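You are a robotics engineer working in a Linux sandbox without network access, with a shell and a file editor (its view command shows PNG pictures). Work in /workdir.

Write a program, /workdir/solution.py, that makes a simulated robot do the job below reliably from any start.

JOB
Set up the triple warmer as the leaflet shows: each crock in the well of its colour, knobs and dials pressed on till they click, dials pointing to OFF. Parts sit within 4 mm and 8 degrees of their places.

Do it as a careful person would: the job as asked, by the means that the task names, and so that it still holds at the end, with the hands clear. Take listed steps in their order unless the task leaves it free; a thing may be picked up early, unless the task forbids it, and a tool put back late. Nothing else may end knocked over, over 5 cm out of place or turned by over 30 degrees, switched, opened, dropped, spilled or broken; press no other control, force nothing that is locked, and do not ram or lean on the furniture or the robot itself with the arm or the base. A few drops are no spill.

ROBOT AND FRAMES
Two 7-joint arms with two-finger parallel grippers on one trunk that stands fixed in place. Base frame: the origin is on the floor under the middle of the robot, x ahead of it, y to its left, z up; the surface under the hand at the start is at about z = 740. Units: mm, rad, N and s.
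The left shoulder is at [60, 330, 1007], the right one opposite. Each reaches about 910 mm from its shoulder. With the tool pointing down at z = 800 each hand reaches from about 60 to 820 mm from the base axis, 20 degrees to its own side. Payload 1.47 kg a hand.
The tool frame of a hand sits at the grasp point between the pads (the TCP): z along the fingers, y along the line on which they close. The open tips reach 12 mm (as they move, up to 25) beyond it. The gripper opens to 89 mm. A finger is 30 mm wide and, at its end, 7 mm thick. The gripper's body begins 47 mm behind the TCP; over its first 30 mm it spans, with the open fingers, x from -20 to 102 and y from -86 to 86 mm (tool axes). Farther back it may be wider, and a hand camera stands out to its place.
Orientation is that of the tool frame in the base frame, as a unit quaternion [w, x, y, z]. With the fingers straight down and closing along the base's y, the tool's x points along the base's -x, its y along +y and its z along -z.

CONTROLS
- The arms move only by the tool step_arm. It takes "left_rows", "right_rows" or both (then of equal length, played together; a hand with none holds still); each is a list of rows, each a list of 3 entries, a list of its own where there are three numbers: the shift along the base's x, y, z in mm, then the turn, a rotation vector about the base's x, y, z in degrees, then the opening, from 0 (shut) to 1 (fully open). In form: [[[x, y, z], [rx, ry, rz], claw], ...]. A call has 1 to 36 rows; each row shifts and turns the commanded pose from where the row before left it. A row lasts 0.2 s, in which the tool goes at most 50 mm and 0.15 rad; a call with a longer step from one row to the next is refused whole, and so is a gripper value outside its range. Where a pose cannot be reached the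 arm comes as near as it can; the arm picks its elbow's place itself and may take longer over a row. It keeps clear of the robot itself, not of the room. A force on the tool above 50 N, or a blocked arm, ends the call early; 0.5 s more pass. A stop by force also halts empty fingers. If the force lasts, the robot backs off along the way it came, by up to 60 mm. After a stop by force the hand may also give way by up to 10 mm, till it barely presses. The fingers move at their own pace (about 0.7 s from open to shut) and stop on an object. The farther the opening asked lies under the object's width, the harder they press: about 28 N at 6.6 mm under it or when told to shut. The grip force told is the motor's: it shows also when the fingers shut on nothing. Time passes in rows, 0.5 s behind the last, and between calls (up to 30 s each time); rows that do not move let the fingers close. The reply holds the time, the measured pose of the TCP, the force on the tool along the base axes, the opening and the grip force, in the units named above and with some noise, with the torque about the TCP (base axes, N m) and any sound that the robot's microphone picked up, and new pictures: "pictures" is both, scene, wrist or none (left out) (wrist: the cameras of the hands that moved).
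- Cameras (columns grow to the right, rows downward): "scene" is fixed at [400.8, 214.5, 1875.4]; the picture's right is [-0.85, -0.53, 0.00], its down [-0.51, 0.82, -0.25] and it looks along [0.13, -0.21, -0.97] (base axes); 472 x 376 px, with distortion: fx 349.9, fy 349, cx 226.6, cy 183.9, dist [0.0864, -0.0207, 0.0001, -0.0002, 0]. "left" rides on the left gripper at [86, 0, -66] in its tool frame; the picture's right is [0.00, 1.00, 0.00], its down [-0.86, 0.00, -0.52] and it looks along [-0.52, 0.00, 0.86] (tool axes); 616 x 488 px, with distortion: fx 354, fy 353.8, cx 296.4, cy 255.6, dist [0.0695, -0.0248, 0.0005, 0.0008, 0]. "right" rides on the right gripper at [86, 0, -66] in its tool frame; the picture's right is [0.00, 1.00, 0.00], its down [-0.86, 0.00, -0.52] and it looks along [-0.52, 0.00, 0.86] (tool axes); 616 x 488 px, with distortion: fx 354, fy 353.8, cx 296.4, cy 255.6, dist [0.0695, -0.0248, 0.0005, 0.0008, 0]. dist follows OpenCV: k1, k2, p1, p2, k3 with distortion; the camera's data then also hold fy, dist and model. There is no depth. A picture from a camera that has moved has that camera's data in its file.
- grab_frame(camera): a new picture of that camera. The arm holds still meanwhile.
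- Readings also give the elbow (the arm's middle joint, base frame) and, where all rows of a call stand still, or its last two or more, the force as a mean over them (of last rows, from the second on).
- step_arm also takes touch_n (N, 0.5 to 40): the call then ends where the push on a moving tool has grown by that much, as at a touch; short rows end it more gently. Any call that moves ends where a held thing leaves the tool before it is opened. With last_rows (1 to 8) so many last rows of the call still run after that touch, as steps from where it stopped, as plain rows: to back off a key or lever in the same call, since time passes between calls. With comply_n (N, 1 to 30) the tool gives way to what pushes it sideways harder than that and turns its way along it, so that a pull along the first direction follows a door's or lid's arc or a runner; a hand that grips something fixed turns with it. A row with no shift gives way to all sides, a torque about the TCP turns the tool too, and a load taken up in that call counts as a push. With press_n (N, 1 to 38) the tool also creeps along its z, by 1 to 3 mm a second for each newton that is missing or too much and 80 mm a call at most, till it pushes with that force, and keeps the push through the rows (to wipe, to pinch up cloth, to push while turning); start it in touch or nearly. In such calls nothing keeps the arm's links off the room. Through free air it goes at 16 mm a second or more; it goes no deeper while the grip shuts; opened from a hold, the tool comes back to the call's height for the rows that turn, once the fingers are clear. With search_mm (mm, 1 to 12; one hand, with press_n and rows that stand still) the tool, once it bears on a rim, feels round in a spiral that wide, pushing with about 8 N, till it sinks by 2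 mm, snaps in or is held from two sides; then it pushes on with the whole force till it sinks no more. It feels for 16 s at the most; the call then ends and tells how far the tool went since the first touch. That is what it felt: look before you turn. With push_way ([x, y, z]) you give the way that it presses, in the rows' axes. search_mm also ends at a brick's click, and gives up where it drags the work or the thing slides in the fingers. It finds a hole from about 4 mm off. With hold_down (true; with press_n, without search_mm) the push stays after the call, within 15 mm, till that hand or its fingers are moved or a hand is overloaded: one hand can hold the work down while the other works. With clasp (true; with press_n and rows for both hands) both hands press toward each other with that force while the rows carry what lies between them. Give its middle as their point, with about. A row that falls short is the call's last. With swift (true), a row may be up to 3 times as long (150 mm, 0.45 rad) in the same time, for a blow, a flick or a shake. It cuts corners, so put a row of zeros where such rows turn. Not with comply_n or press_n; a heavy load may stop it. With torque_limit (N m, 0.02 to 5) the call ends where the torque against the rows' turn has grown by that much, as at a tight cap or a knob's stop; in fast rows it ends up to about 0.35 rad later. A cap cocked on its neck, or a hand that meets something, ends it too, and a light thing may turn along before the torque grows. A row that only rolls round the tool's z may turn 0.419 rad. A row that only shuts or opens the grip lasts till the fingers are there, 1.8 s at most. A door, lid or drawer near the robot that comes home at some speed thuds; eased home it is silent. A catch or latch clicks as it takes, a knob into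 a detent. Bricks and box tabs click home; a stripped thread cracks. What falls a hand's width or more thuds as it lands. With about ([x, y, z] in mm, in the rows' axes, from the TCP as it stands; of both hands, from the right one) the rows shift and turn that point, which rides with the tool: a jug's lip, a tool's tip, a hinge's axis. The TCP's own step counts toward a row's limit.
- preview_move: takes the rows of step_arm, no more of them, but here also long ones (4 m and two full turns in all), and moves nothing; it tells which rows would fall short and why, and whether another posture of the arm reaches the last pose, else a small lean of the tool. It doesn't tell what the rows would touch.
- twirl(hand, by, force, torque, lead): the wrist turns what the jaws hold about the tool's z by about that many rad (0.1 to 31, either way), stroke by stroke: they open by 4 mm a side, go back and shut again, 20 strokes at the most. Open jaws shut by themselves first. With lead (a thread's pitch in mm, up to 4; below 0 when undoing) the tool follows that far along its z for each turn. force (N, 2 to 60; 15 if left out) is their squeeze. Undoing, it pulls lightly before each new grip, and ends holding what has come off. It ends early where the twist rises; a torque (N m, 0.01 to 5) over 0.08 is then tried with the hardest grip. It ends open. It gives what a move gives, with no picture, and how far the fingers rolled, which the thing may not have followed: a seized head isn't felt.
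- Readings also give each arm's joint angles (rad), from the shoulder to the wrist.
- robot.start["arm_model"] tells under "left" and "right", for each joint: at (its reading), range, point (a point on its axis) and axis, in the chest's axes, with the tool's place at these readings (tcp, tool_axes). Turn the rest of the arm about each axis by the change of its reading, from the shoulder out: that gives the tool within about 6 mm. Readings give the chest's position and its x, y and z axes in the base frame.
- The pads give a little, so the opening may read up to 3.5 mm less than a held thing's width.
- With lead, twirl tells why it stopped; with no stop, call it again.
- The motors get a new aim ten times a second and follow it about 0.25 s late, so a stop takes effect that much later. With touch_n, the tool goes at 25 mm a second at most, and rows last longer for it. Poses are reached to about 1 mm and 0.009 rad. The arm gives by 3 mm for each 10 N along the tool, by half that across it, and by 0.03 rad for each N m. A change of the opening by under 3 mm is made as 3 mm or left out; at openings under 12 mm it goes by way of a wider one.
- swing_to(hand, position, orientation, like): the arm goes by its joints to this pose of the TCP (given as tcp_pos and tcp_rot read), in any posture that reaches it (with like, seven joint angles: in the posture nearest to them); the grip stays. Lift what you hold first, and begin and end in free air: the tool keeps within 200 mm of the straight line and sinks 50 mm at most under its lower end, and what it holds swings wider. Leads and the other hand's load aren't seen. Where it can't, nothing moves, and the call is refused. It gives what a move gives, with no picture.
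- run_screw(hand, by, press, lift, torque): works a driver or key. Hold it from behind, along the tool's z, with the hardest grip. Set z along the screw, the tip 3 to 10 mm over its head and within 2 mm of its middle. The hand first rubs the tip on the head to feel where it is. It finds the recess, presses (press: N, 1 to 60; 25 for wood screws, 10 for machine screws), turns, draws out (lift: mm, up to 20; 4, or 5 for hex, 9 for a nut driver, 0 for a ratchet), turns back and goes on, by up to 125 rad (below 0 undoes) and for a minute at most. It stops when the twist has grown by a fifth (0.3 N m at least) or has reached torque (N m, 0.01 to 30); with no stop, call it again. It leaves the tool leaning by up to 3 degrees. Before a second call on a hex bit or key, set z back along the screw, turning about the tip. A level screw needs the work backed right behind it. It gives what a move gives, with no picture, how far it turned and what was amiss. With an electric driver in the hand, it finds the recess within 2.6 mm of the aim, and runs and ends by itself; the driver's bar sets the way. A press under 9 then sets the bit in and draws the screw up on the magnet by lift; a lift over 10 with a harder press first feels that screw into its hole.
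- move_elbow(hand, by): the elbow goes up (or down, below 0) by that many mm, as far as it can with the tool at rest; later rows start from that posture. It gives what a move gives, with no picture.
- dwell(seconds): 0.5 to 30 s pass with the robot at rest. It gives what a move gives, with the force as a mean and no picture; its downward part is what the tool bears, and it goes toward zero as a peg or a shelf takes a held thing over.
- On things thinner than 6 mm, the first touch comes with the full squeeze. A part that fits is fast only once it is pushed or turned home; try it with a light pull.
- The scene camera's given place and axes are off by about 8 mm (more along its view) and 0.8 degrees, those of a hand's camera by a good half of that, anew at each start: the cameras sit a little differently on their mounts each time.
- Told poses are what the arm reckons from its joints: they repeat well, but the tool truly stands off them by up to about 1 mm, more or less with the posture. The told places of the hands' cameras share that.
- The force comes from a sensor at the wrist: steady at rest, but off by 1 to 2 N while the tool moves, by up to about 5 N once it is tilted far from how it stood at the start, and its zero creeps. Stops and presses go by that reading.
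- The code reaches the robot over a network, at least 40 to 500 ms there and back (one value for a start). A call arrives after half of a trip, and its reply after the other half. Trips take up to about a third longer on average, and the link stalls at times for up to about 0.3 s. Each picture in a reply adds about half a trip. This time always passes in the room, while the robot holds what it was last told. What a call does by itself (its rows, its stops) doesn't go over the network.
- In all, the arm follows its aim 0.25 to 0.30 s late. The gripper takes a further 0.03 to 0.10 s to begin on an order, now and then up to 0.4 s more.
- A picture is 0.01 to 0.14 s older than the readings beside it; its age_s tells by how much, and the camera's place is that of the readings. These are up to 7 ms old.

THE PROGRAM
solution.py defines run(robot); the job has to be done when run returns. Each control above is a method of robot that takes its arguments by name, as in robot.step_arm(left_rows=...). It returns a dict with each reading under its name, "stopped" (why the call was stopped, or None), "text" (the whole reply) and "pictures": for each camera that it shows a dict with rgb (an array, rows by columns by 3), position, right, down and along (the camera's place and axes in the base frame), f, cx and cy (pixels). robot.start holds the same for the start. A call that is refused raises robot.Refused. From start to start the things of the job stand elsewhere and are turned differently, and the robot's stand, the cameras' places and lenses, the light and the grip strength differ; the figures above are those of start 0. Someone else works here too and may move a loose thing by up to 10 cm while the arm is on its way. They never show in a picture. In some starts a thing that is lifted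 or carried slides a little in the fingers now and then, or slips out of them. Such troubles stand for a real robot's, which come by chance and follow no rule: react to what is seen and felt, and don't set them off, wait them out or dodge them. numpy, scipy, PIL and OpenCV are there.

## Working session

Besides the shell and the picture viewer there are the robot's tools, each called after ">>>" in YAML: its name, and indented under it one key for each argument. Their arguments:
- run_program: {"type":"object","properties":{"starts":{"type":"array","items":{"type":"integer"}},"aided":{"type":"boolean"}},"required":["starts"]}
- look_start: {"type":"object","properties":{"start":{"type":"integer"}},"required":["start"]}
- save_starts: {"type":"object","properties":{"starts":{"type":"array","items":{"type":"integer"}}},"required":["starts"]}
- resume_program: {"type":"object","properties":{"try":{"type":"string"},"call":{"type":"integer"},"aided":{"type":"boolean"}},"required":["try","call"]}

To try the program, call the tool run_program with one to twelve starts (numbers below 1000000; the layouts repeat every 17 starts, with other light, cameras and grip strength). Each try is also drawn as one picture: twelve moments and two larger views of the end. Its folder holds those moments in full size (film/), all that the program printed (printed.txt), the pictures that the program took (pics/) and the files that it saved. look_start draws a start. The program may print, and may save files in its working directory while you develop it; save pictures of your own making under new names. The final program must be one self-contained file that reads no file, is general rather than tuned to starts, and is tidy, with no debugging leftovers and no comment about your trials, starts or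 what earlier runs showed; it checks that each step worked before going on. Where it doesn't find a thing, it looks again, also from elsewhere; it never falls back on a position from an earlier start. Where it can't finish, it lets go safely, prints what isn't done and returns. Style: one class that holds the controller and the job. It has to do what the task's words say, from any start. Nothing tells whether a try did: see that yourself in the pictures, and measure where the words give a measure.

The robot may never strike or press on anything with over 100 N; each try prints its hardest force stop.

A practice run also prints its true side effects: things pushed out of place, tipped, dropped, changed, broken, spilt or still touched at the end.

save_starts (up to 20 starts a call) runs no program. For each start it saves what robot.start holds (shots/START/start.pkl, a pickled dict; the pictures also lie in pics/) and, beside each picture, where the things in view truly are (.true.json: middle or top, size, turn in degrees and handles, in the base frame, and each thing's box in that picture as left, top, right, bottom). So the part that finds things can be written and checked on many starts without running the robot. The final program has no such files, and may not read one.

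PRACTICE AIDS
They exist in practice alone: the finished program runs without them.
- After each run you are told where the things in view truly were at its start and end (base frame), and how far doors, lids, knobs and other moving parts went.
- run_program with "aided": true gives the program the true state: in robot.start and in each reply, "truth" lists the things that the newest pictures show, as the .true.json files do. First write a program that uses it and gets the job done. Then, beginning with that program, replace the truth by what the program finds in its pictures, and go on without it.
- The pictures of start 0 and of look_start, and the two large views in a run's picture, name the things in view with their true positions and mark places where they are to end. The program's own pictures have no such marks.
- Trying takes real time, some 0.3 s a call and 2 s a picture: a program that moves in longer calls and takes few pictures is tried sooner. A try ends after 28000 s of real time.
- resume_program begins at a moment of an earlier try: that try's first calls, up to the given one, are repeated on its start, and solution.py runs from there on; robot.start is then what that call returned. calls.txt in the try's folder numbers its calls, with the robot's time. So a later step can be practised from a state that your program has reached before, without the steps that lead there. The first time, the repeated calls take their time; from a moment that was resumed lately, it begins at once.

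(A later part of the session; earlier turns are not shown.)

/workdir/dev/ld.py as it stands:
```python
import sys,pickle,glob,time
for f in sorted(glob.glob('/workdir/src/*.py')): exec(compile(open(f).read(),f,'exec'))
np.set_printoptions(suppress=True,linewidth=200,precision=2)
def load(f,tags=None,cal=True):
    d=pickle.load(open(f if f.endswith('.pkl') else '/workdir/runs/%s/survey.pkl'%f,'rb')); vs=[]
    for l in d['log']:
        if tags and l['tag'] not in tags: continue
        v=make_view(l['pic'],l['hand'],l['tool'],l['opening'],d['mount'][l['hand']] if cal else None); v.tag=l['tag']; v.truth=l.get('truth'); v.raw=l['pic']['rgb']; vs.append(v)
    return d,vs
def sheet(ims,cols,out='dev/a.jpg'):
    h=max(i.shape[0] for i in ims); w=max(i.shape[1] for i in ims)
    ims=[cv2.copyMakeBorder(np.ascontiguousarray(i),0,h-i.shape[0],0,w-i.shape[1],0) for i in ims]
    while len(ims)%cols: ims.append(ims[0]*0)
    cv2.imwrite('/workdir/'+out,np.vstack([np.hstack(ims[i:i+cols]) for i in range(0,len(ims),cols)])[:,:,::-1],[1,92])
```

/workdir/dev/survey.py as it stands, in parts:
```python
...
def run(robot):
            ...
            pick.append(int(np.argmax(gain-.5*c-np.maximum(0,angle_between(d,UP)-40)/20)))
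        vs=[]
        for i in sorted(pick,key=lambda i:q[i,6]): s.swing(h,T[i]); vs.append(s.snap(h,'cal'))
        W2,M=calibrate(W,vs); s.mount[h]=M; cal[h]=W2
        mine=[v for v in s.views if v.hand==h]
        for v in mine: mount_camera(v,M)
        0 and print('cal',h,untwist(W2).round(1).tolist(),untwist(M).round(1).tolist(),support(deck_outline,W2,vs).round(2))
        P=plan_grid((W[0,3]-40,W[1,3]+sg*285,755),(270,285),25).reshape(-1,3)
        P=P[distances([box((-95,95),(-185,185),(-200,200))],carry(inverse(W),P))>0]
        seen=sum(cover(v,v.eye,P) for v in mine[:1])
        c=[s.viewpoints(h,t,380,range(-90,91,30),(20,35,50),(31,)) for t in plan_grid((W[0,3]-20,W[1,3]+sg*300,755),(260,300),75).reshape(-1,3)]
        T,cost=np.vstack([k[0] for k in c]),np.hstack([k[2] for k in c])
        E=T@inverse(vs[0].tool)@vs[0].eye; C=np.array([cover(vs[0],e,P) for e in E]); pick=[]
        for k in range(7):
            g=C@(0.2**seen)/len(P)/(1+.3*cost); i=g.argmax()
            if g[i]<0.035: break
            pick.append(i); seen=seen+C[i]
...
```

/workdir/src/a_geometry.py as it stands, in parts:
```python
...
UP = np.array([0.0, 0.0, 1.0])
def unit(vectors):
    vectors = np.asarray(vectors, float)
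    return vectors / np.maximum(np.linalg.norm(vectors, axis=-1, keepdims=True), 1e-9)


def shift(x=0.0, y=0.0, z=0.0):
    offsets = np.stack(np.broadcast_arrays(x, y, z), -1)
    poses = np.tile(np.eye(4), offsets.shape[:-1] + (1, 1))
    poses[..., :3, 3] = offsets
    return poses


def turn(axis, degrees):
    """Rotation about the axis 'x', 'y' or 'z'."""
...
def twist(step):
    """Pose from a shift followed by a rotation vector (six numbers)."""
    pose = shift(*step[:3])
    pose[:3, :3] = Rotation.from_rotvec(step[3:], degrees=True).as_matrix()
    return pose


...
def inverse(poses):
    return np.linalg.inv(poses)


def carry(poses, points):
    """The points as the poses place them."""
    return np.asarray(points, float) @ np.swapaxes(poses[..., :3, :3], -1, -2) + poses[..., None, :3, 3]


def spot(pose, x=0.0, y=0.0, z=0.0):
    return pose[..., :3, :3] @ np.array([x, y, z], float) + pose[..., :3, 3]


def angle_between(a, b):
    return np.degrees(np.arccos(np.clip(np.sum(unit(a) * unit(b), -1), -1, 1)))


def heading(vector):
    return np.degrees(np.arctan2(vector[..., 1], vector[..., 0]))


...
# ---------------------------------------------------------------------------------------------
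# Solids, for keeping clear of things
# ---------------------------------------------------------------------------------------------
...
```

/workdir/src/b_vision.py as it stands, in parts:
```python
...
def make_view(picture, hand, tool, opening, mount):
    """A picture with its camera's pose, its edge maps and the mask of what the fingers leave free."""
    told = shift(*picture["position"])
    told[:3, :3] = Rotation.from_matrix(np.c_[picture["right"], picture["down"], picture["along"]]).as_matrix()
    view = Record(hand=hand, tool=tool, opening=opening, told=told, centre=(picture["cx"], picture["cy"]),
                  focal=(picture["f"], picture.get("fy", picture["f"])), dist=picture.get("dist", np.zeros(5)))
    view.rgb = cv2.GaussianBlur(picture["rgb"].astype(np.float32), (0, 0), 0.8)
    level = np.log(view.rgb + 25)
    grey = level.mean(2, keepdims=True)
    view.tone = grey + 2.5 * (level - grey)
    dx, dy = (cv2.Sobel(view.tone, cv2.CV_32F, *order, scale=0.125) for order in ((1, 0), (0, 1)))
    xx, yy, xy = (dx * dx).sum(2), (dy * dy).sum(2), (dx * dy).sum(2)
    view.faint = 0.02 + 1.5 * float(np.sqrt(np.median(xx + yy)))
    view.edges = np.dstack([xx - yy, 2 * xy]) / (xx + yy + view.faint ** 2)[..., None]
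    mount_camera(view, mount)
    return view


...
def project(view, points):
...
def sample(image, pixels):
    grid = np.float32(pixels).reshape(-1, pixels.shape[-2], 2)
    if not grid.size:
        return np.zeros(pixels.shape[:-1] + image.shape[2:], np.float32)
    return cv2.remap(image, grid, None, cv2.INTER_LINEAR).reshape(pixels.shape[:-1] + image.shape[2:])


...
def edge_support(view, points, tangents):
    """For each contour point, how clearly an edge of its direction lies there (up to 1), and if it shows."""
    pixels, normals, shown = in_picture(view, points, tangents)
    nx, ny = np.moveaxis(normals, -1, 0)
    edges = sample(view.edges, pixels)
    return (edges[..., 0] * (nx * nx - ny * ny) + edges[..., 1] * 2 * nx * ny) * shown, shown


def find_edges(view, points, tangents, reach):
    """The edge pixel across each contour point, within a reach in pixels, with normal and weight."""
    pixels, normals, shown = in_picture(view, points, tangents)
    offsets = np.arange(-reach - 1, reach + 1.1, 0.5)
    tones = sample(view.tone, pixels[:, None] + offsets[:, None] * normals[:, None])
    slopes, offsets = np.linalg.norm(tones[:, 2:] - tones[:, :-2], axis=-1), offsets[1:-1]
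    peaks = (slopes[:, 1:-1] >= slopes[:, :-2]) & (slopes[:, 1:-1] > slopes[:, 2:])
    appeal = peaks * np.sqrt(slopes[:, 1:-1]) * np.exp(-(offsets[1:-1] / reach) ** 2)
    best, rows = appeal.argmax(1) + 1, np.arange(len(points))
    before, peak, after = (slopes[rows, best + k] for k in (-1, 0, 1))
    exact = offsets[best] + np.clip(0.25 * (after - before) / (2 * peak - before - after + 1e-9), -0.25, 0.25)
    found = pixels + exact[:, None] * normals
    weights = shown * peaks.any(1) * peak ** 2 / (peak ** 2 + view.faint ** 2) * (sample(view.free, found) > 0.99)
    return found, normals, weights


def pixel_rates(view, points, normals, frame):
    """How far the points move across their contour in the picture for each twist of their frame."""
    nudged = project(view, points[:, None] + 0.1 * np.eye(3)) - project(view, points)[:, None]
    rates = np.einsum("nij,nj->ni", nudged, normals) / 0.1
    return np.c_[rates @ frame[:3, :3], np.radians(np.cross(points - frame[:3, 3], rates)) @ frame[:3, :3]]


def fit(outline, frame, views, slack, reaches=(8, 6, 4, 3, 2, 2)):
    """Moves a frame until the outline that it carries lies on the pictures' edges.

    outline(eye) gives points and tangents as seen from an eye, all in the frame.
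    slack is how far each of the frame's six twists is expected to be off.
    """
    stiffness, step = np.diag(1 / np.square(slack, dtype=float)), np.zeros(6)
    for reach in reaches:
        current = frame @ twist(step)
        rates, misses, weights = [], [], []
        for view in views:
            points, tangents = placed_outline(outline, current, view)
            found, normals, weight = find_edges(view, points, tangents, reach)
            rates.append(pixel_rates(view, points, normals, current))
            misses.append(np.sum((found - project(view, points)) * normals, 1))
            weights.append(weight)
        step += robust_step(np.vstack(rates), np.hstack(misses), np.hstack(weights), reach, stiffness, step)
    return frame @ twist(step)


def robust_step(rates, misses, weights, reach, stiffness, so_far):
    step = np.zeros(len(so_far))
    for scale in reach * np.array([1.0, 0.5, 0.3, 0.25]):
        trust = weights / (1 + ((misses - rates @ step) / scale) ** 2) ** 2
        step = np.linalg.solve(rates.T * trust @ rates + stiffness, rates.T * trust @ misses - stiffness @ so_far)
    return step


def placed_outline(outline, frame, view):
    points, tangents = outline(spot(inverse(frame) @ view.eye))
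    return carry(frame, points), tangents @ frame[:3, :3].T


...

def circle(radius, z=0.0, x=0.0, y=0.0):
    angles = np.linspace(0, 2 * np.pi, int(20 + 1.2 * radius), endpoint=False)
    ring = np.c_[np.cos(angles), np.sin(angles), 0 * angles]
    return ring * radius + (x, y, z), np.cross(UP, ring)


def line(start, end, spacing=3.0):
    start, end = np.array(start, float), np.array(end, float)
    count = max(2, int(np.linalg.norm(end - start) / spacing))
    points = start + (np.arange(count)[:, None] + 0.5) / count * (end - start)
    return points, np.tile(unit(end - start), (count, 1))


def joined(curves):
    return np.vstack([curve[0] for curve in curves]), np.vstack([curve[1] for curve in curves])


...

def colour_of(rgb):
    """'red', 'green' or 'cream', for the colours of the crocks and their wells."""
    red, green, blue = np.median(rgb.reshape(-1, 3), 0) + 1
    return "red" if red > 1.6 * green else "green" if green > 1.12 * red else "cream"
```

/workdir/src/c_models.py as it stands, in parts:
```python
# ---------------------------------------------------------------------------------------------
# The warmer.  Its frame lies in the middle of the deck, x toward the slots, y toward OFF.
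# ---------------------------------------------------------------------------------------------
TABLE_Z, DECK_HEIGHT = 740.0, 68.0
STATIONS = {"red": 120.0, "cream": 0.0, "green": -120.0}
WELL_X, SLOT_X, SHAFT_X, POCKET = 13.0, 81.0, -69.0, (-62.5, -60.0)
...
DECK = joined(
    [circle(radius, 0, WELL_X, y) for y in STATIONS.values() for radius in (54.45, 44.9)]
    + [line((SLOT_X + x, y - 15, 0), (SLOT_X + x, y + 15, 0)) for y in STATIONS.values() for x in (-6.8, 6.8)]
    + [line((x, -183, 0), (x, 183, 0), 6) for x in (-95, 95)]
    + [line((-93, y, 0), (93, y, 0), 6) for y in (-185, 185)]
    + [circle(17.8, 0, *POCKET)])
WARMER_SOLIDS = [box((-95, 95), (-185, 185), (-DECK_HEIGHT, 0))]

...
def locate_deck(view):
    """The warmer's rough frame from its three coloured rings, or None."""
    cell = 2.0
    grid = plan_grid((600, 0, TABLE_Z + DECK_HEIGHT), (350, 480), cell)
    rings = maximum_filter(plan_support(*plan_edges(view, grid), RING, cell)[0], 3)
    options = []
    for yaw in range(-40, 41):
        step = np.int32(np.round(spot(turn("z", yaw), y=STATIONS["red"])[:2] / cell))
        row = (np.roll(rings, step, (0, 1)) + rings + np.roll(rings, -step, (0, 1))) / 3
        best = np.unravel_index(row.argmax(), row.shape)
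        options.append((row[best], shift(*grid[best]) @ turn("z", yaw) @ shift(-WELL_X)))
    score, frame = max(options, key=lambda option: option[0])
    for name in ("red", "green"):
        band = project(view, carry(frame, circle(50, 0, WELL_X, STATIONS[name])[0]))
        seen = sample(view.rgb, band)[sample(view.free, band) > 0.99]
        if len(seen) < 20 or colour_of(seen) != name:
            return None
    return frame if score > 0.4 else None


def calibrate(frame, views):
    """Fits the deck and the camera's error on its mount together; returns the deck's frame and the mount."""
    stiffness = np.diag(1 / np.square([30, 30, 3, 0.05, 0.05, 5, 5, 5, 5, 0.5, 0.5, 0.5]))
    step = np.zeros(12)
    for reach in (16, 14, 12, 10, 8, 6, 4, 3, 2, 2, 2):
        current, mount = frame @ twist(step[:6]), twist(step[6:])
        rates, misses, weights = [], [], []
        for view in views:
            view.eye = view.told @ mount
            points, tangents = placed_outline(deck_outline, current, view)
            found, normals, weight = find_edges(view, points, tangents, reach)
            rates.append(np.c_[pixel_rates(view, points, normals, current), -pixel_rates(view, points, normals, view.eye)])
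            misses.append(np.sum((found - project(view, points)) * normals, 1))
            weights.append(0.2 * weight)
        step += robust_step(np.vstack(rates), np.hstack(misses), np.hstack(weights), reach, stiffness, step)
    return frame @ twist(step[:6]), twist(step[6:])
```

View /workdir/dev/a.jpg

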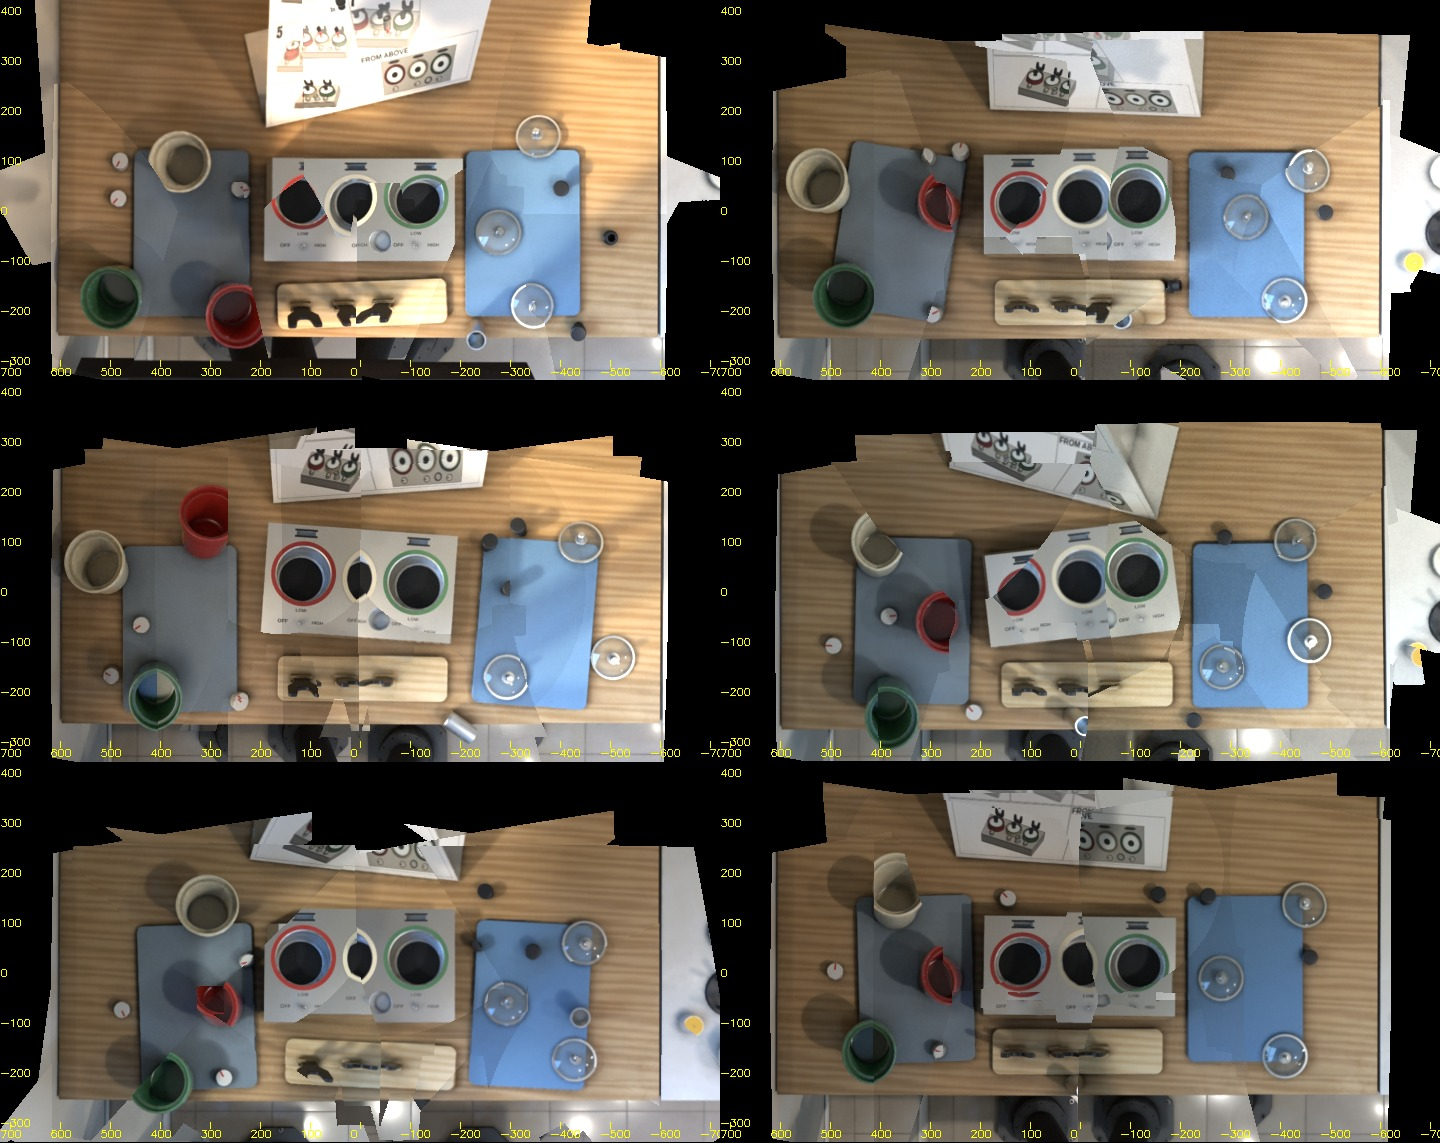

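```bash
cd /workdir && awk '/^--/{k=$2} !/^--/{ if ($(NF-2)!=0) print k,$0}' dev/truths.txt | grep -v crock | grep -v "small lid" | cut -c1-90; cat > dev/t4.py <<'E'
exec(open('dev/ld.py').read())
ims=[]
for r in ['010_start3','010_start10','010_start12']:
    d,vs=load(r,['close']); seen={}
    for v in vs:
        t=v.truth; k=t['name'].split()[-1]
        if k=='board' or seen.get(k,0)>=(2 if k!='dial' else 4): continue
        seen[k]=seen.get(k,0)+1
        c=project(v,np.array(t['centre'],float)); h=max(t['size'])*.75*354/np.linalg.norm(v.eye[:3,3]-t['centre'])+6
        M=np.array([[-2*h/220,0,c[0]+h],[0,-2*h/220,c[1]+h]])
        ims.append((k,np.uint8(255*(cv2.warpAffine(v.raw,M,(220,220),flags=cv2.INTER_CUBIC|cv2.WARP_INVERSE_MAP)/255.)**.7)))
ims.sort(key=lambda a:a[0])
sheet([i for k,i in ims],8)
E
python dev/t4.py
```

```text
2    grey dial [678, 433, 756] [31, 31, 18] 51 32 [737, 775] 
2    spoon cup [422, -283, 766] [34, 34, 62] -180 90 [746, 787] 
3    lid knob [447, -612, 753] [30, 30, 27] -95 180 [740, 767] 
5    grey dial [718, 328, 755] [31, 31, 18] 171 25 [740, 770] 
5    lid knob [450, -98, 755] [30, 30, 27] -138 98 [736, 774] 
6    grey dial [449, 233, 757] [31, 31, 18] -149 38 [736, 777] 
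6    spoon cup [397, -204, 756] [34, 34, 62] -35 91 [735, 778] 
7    lid knob [574, -636, 753] [30, 30, 27] 141 180 [740, 767] 
9    grey dial [374, 173, 754] [31, 31, 18] 59 20 [738, 769] 
10    grey dial [445, 245, 756] [31, 31, 18] -164 32 [738, 774] 
10    spoon cup [459, -183, 767] [34, 34, 62] -178 89 [742, 791] 
11    lid knob [366, -163, 754] [30, 30, 27] -50 78 [731, 776] 
14    lid knob [424, -197, 754] [30, 30, 27] -147 77 [734, 773] 
14    lid knob [857, -239, 754] [30, 30, 27] -169 77 [730, 777] 
15    lid knob [298, -289, 754] [30, 30, 27] -120 1 [740, 767] 
15    spoon cup [332, -262, 763] [34, 34, 62] 169 77 [736, 790] 
```

View /workdir/dev/a.jpg

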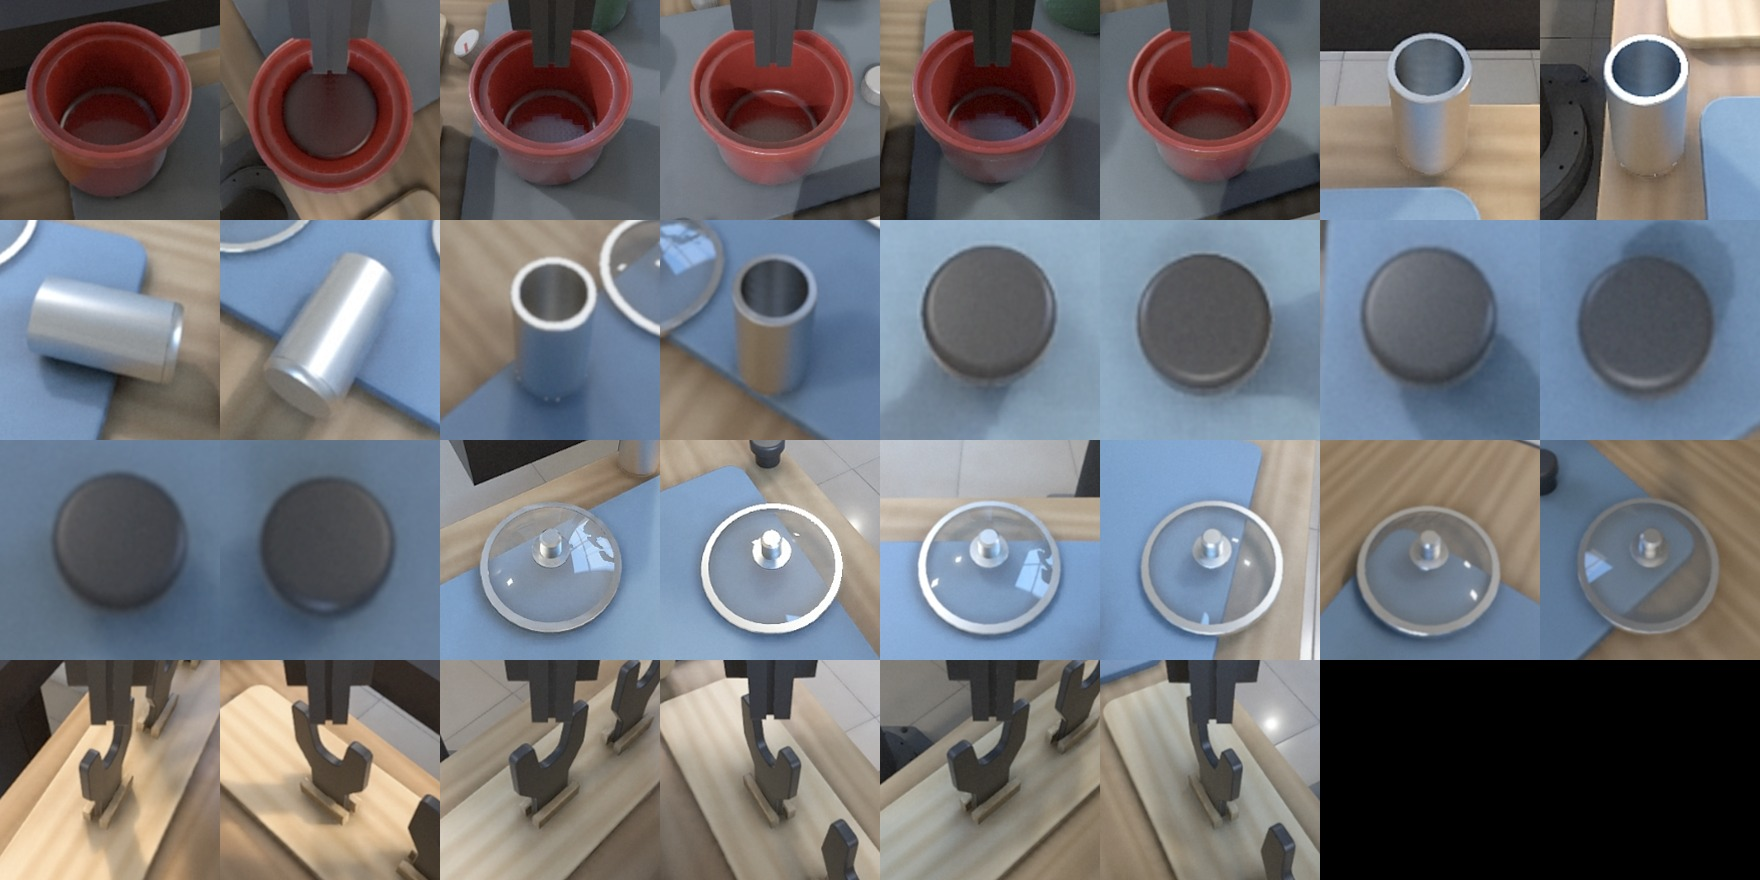

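```bash
cd /workdir && python - <<'E'
s=open('src/a_geometry.py').read()
a=s.index('# Solids, for keeping'); b=s.index('# ---------------------------------------------------------------------------------------------\n# The arms')
s=s[:a]+'''# Solids: functions that give the signed distance of points.  An obstacle is a pose and a solid.
# ---------------------------------------------------------------------------------------------

def bounded(*excesses):
    """Signed distance to a shape from the distances to its bounds in perpendicular directions."""
    outside = np.sqrt(sum(np.maximum(excess, 0) ** 2 for excess in excesses))
    return outside + np.minimum(np.maximum.reduce(excesses), 0)


def box(*limits):
    middle, half = np.mean(limits, 1), np.ptp(limits, axis=1) / 2
    return lambda points: bounded(*np.moveaxis(np.abs(points - middle) - half, -1, 0))


def polygon_field(corners, cell=0.25, border=40):
    """Signed distance to a polygon, as a function of its two coordinates."""
    low, high = corners.min(0) - border, corners.max(0) + border
    inside = np.zeros(np.int32((high - low) / cell) + 2, np.uint8)
    cv2.fillPoly(inside, [np.int32(np.round((corners - low) / cell))[:, ::-1]], 1)
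    table = cell * (cv2.distanceTransform(1 - inside, cv2.DIST_L2, 5) - cv2.distanceTransform(inside, cv2.DIST_L2, 5))

    def field(a, b):
        near_a, near_b = np.clip(a, low[0], high[0]), np.clip(b, low[1], high[1])
        row, column = np.int32((near_a - low[0]) / cell + 0.5), np.int32((near_b - low[1]) / cell + 0.5)
        return table[row, column] + np.maximum(np.abs(a - near_a), np.abs(b - near_b))
    return field


def clearance(centres, radii, obstacles, enough=30.0):
    """Least gap between each set of balls and the obstacles."""
    gaps = np.full(centres.shape[:-2], enough)
    if not centres.size:
        return gaps
    flat = centres.reshape(-1, *centres.shape[-2:])
    middles = flat.mean(0)
    spreads = np.linalg.norm(flat - middles, axis=-1).max(0) + radii + enough
    for pose, solid in obstacles:
        into = inverse(pose)
        near = solid(carry(into, middles)) < spreads
        if near.any():
            gaps = np.minimum(gaps, (solid(carry(into, centres[..., near, :])) - radii[near]).min(-1))
    return gaps


def sight_lines(points, eye, length):
    return points[:, None] + np.arange(1.0, length, 2.5)[:, None] * unit(eye - points)[:, None]


def in_sight(points, eye, screens):
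    """Which points no obstacle hides from an eye."""
    if not screens or not len(points):
        return np.ones(len(points), bool)
    return clearance(sight_lines(points, eye, 150), np.zeros(60), screens, 1.0) > -0.2


'''+s[b:]
open('src/a_geometry.py','w').write(s)

s=open('src/b_vision.py').read()
s=s.replace('''    view.tone = grey + 2.5 * (level - grey)
    dx, dy = (cv2.Sobel(view.tone, ''','''    tone = grey + 2.5 * (level - grey)
    dx, dy = (cv2.Sobel(tone, ''')
s=s.replace('''    tones = sample(view.tone, pixels[:, None] + offsets[:, None] * normals[:, None])
''','''    colours = sample(view.rgb, pixels[:, None] + offsets[:, None] * normals[:, None]) + 25
    grey = colours.mean(2, keepdims=True)
    tones = (grey + 2.5 * (colours - grey)) / grey.mean(1, keepdims=True)
''')
a=s.index('def fit('); b=s.index('def robust_step')
s=s[:a]+'''def fit(outline, frame, views, slack, screens=(), rounds=((8, 6, 4), (3, 2, 2))):
    """Moves a frame until the outline that it carries lies on the pictures' edges.

    outline(eye) gives points and tangents as seen from an eye, all in the frame.
    slack is how far each of the frame's six twists is expected to be off.
    """
    stiffness, step = np.diag(1 / np.square(slack, dtype=float)), np.zeros(6)
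    for reaches in rounds:
        curves = [seen_outline(outline, frame @ twist(step), view, screens) for view in views]
        for reach in reaches:
            current = frame @ twist(step)
            rates, misses, weights = [np.zeros((0, 6))], [[]], [[]]
            for view, curve in zip(views, curves):
                if len(curve[0]):
                    points, tangents = placed(current, curve)
                    found, normals, weight = find_edges(view, points, tangents, reach)
                    rates.append(pixel_rates(view, points, normals, current))
                    misses.append(np.sum((found - project(view, points)) * normals, 1))
                    weights.append(weight)
            step += robust_step(np.vstack(rates), np.hstack(misses), np.hstack(weights), reach, stiffness, step)
    return frame @ twist(step)


'''+s[b:]
a=s.index('def placed_outline'); b=s.index('def circle')
s=s[:a]+'''def placed(frame, curve):
    return carry(frame, curve[0]), curve[1] @ frame[:3, :3].T


def seen_outline(outline, frame, view, screens=()):
    """The part of an outline that a view shows, in the outline's own frame."""
    points, tangents = outline(spot(inverse(frame) @ view.eye))
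    there = carry(frame, points)
    shown = sample(view.free, project(view, there)) > 0.99
    shown[shown] = in_sight(there[shown], spot(view.eye), screens)
    return points[shown], tangents[shown]


def support(outline, frame, views, screens=()):
    """Mean edge support of the outline over the views; it falls off where little of the outline shows."""
    values = [edge_support(view, *placed(frame, seen_outline(outline, frame, view, screens)))[0] for view in views]
    return float(np.sum(np.hstack(values)) / (sum(map(len, values)) + 10))


'''+s[b:]
s=s.replace('''    grid = np.float32(pixels).reshape(-1, pixels.shape[-2], 2)
    if not grid.size:
        return np.zeros(pixels.shape[:-1] + image.shape[2:], np.float32)
''','''    if not pixels.size:
        return np.zeros(pixels.shape[:-1] + image.shape[2:], np.float32)
    grid = np.float32(pixels).reshape(-1, pixels.shape[-2], 2)
''')
a=s.index('def colour_of')
s=s[:a]+'''def colour_at(views, points):
    """Median colour of the points that the views show, or None."""
    pixels = [project(view, points) for view in views]
    seen = np.vstack([sample(view.rgb, at)[sample(view.free, at) > 0.99] for view, at in zip(views, pixels)])
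    return np.median(seen, 0) if len(seen) > 3 else None


def redness(colour):
    return np.log((colour[..., 0] + 5) / (colour[..., 1] + 5))


'''
open('src/b_vision.py','w').write(s)

s=open('src/c_models.py').read()
s=s.replace("WARMER_SOLIDS = [box((-95, 95), (-185, 185), (-DECK_HEIGHT, 0))]","WARMER_SOLID = box((-95, 95), (-185, 185), (-DECK_HEIGHT, 0))")
a=s.index('    for name in ("red", "green"):'); b=s.index('def calibrate')
s=s[:a]+'''    red, green = (colour_at([view], carry(frame, circle(50, 0, WELL_X, STATIONS[name])[0]))
                  for name in ("red", "green"))
    if score < 0.4 or red is None or green is None:
        return None
    return frame if redness(red) > redness(green) + 0.4 else None


'''+s[b:]
s=s.replace("placed_outline(deck_outline, current, view)","placed(current, DECK)")
open('src/c_models.py','w').write(s)
E
cat > src/d_parts.py <<'E'
# ---------------------------------------------------------------------------------------------
# The parts.  A part's frame lies in the middle of its foot, z toward its top.
# ---------------------------------------------------------------------------------------------

def lathe(*profile):
    """Shape of a turned part.  The profile lists r, z and the corner's radius, out along the foot
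    and back over the top; a radius of None marks a corner that shows no edge."""
    corners = np.array([corner[:2] for corner in profile], float)
    sides = unit(np.roll(corners, -1, 0) - corners)
    normals = np.c_[sides[:, 1], -sides[:, 0]]
    field = polygon_field(np.where((corners == 0) & [True, False], -30, corners))

    def solid(points):
        return field(np.hypot(points[..., 0], points[..., 1]), points[..., 2])

    def rim(index, eye):
        corner, fillet, before, after = corners[index], profile[index][2], normals[index - 1], normals[index]
        points, tangents = circle(*corner)
        outward, sight = np.cross(tangents, UP), eye - points
        sight = np.c_[np.sum(sight * outward, 1), sight[:, 2]]
        first, second = sight @ before, sight @ after
        skyline = first * second < 0
        normal = unit(np.where(skyline[:, None], np.abs(np.c_[second, first]) @ [before, after], before + after))
        inset = fillet * (normal - (before + after) / (1 + before @ after))
        shown = skyline | ((first > 0) & (fillet < 1.5))
        return (points + inset[:, :1] * outward + inset[:, 1:] * UP)[shown], tangents[shown]

    def flanks(index, eye):
        (r0, z0), (r1, z1), (out, up) = corners[index], corners[index + 1], normals[index]
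        cosine = (out * r0 + up * (z0 - eye[2])) / (out * np.hypot(*eye[:2]) + 1e-9)
        angles = heading(eye) + np.degrees(np.arccos(cosine)) * np.array([1, -1]) if abs(cosine) < 0.9 else []
        return [placed(turn("z", angle), line((r0, 0, z0 + 1), (r1, 0, z1 - 1))) for angle in angles]

    def outline(eye):
        curves = [rim(i, eye) for i, corner in enumerate(profile) if corner[2] is not None]
        for i in range(len(profile) - 1):
            if profile[i + 1][1] - profile[i][1] > 5:
                curves += flanks(i, eye)
        return unhidden(joined(curves), solid, eye)

    hull = np.vstack([circle(r, z)[0][::3] for r, z in corners if r > 0])
    return Record(solid=solid, outline=outline, hull=hull, radius=corners[:, 0].max(), height=corners[:, 1].max())


def plate(half_thickness, *half_profile):
    """Shape of a flat, symmetric part; the profile lists y and z from the foot upward."""
    right = np.array(half_profile, float)
    corners = np.vstack([right, right[::-1] * [-1, 1]])
    field = polygon_field(corners)
    edges = joined([line((x, *a), (x, *b)) for x in (-half_thickness, half_thickness)
                    for a, b in zip(corners, np.roll(corners, -1, 0))])
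    sides = np.cross(edges[1], [1, 0, 0])

    def solid(points):
        return bounded(np.abs(points[..., 0]) - half_thickness, field(points[..., 1], points[..., 2]))

    def outline(eye):
        sight = eye - edges[0]
        skyline = np.sum(sight * sides, 1) * sight[:, 0] * edges[0][:, 0] < 0
        return unhidden((edges[0][skyline], edges[1][skyline]), solid, eye)

    return Record(solid=solid, outline=outline, hull=edges[0][::4], radius=right[:, 0].max(), height=right[:, 1].max())


def unhidden(curve, solid, eye):
    shown = solid(sight_lines(curve[0], eye, 100)).min(1) > -0.6
    return curve[0][shown], curve[1][shown]


SHAPES = {
    "rest": plate(3, (15, 0), (15, 30), (27, 50), (27, 85), (14, 85), (14, 68), (11, 62), (5, 57)),
    "dial": lathe((0, 13, None), (3.3, 13, None), (3.3, 0, 0), (15.5, 0, 0.5), (15.5, 18, 0.5), (0, 18, None)),
    "crock": lathe((0, 0, None), (43, 0, 3), (43, 63, None), (51, 63, 2), (51, 75, 2), (46, 75, 0), (46, 68, None),
                   (39.5, 68, 0), (39.5, 5, None), (0, 5, None)),
    "lid": lathe((0, 9, None), (39.5, 0, None), (44.5, 0, 0.5), (44.5, 5, 0.5), (39.5, 5, 0), (12, 12, 0),
                 (6.5, 12, None), (6.5, 28, 0.5), (0, 28, None)),
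    "knob": lathe((0, 15, None), (7, 15, None), (7, 0, 0), (10.6, 0, 0.5), (10.6, 14, None), (15, 17, 2), (15, 27, 3),
                  (0, 27, None)),
    "cup": lathe((0, 0, None), (17, 0, 1.4), (17, 62, 0.5), (13.5, 62, 0), (13.5, 3, None), (0, 3, None)),
}


E
sed -i 's/distances(\[box((-95,95),(-185,185),(-200,200))\],carry(inverse(W),P))/box((-95,95),(-185,185),(-200,200))(carry(inverse(W),P))/' dev/survey.py
cat >> dev/ld.py <<'E'
def truth_pose(t):
    k=t['name'].split()[-1]; S=SHAPES[k]
    return shift(*t['centre'])@turn('z',t['yaw']+90*(k=='rest'))@shift(z=-S.height/2)
def crop(v,pose,S,n=260,curves=None,screens=(),gamma=.7,size=None):
    m=spot(pose,z=S.height/2); c=project(v,m); h=(size or np.hypot(S.height/2,S.radius)*1.15)*354/np.linalg.norm(v.eye[:3,3]-m)+4
    M=np.array([[-2*h/n,0,c[0]+h],[0,-2*h/n,c[1]+h]]); raw=getattr(v,'raw',None)
    im=np.uint8(255*(cv2.warpAffine(raw if raw is not None else np.uint8(v.rgb),M,(n,n),flags=cv2.INTER_CUBIC|cv2.WARP_INVERSE_MAP)/255.)**gamma)
    p=project(v,carry(pose,seen_outline(S.outline,pose,v,screens)[0])); p=(c+h-p)*n/2/h
    for x,y in p: cv2.circle(im,(int(x*16),int(y*16)),12,(0,255,0),-1,cv2.LINE_AA,4)
    return im
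E
cat > dev/t5.py <<'E'
exec(open('dev/ld.py').read())
ims=[]
for r in ['010_start3','010_start12']:
    d,vs=load(r,['close']); seen={}
    for a,b in zip(vs[::2],vs[1::2]):
        t=a.truth; k=t['name'].split()[-1]
        if k=='board' or t['tilt']: continue
        S=SHAPES[k]; T=truth_pose(t); t0=time.time()
        F=fit(S.outline,T,[a,b],(5,5,5,5,5,5 if k=='rest' else .01))
        print(k,(spot(F,z=S.height/2)-t['centre']).round(1),angle_between(F[:3,2],UP).round(1),round(support(S.outline,F,[a,b]),2),round(time.time()-t0,2))
        if seen.get(k,0)<1: ims+=[crop(v,F,S,300) for v in (a,b)]
        seen[k]=1
sheet(ims,6)
E
python dev/t5.py
```

```text
rest [-0.5 -0.9  2.4] 1.8 0.63 0.01
rest [ 0.  -1.3  2.5] 2.0 0.64 0.01
rest [-1.2  0.3 -0.2] 1.6 0.54 0.01
crock [-0.4 -1.1  0.6] 0.9 0.81 0.02
crock [ 0.1 -0.9  0.2] 0.7 0.68 0.02
knob [-1.6  0.3  0.6] 1.7 0.82 0.01
lid [-0.4  0.5 -0.3] 0.9 0.8 0.02
lid [-0.9  0.5 -0.4] 0.9 0.75 0.02
cup [-1.3  0.1  0.4] 0.5 0.76 0.01
rest [-1.1  1.1  2. ] 1.8 0.65 0.01
rest [-0.5  1.1  2. ] 3.0 0.57 0.01
rest [-0.7  1.7  2.1] 2.3 0.59 0.01
crock [-0.6  2.2  1. ] 1.5 0.73 0.02
crock [-0.3  2.4  1.3] 1.5 0.66 0.02
cup [0.7 1.8 0.2] 0.8 0.75 0.01
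lid [ 0.1  1.1 -0.1] 0.2 0.79 0.02
knob [0.  1.6 1.2] 2.3 0.78 0.01
lid [0.2 1.6 0.1] 1.1 0.81 0.02
knob [ 0.2  1.9 -0.4] 1.4 0.7 0.01
```

View /workdir/dev/a.jpg

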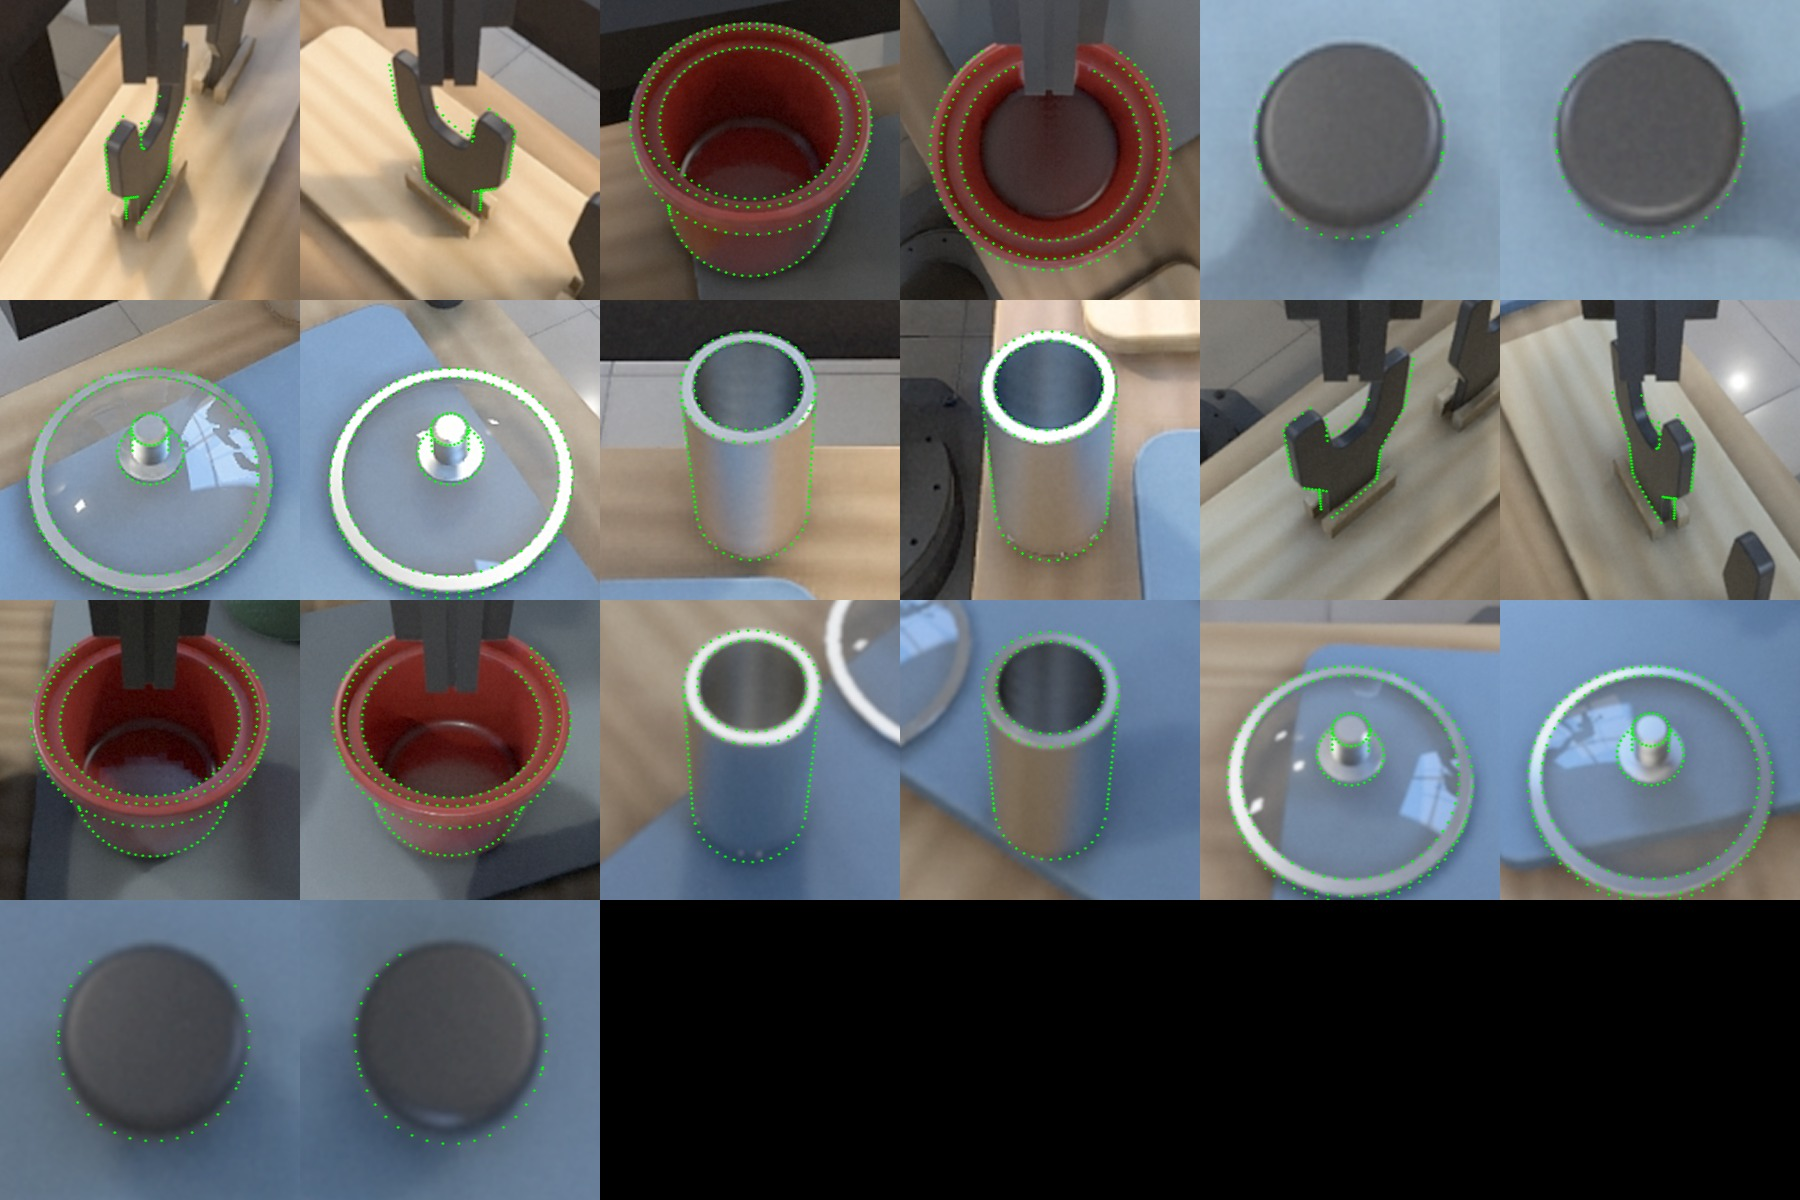

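```bash
cd /workdir && cat > dev/t6.py <<'E'
exec(open('dev/ld.py').read())
c=[]
for f in sorted(glob.glob('runs/010_*/survey.pkl')):
    d,vs=load(f,['close','cal','over'])
    for t in d['truth']:
        if t['name']!='lid rest': continue
        T=truth_pose(t)
        for v in vs:
            e=spot(inverse(T)@v.eye)-(0,0,55); n=np.linalg.norm(e)
            if sample(v.free,project(v,carry(T,SHAPES['rest'].hull))).min()>.99:
                yy,zz=np.meshgrid(np.arange(-35,35,.2),np.arange(95,0,-.2)); G=carry(T,np.stack([0*yy+3*np.sign(e[0]),yy,zz],-1))
                c.append((abs(e[0])/n**2*np.sqrt(1-abs(e[1])/n),np.uint8(255*(sample(v.raw,project(v,G))/255.)**.6)))
c.sort(key=lambda a:-a[0]); ims=[]
for s,im in c[:5]:
    for y in range(-30,31,10):
        for z in range(10,91,10): cv2.circle(im,(int((y+35)*5),int((95-z)*5)),1,(0,255,0),-1)
    ims.append(im)
sheet(ims,5)
E
python dev/t6.py; ls runs/00[3-6]*/*.pkl | xargs -n1 basename | tr '\n' ' '
```

```text
leaf0.pkl leaf1.pkl leaf2.pkl leaf3.pkl leaf4.pkl leaf5.pkl leaf6.pkl rest.pkl w0.pkl w1.pkl w2.pkl wv0.pkl wv1.pkl wv2.pkl crock_30.pkl crock_50.pkl crock_top.pkl crockt_30.pkl crockt_50.pkl crockt_top.pkl cup_40.pkl cup_top.pkl dial_30.pkl dial_50.pkl dial_top.pkl knob_30.pkl knob_55.pkl knob_top.pkl knobup_30.pkl knobup_55.pkl knobup_top.pkl lid_30.pkl lid_55.pkl lid_top.pkl lidt_30.pkl lidt_55.pkl lidt_top.pkl rest_30.pkl rest_side.pkl rest_top.pkl shaft_0.pkl shaft_20.pkl shaft_45.pkl shaft_side.pkl slot_25.pkl slot_top.pkl grip0.pkl grip1.pkl grip2.pkl grip3.pkl grip4.pkl gripr0.pkl gripr1.pkl gripr2.pkl gripr3.pkl gripr4.pkl log.pkl wall0.pkl wall1.pkl all.pkl crock_done.pkl crock_in.pkl crock_own.pkl crock_side.pkl crock_side2.pkl cup_done.pkl cup_in.pkl cup_own.pkl cup_side.pkl cup_side2.pkl cup_under.pkl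 dial_done.pkl dial_in.pkl dial_own.pkl dial_side.pkl dial_side2.pkl dial_under.pkl knob_done.pkl knob_in.pkl knob_own.pkl knob_side.pkl knob_side2.pkl knob_under.pkl lid_done.pkl lid_in.pkl lid_own.pkl lid_side.pkl lid_side2.pkl lid_under.pkl rest_done.pkl rest_in.pkl rest_own.pkl rest_side.pkl rest_side2.pkl 
```

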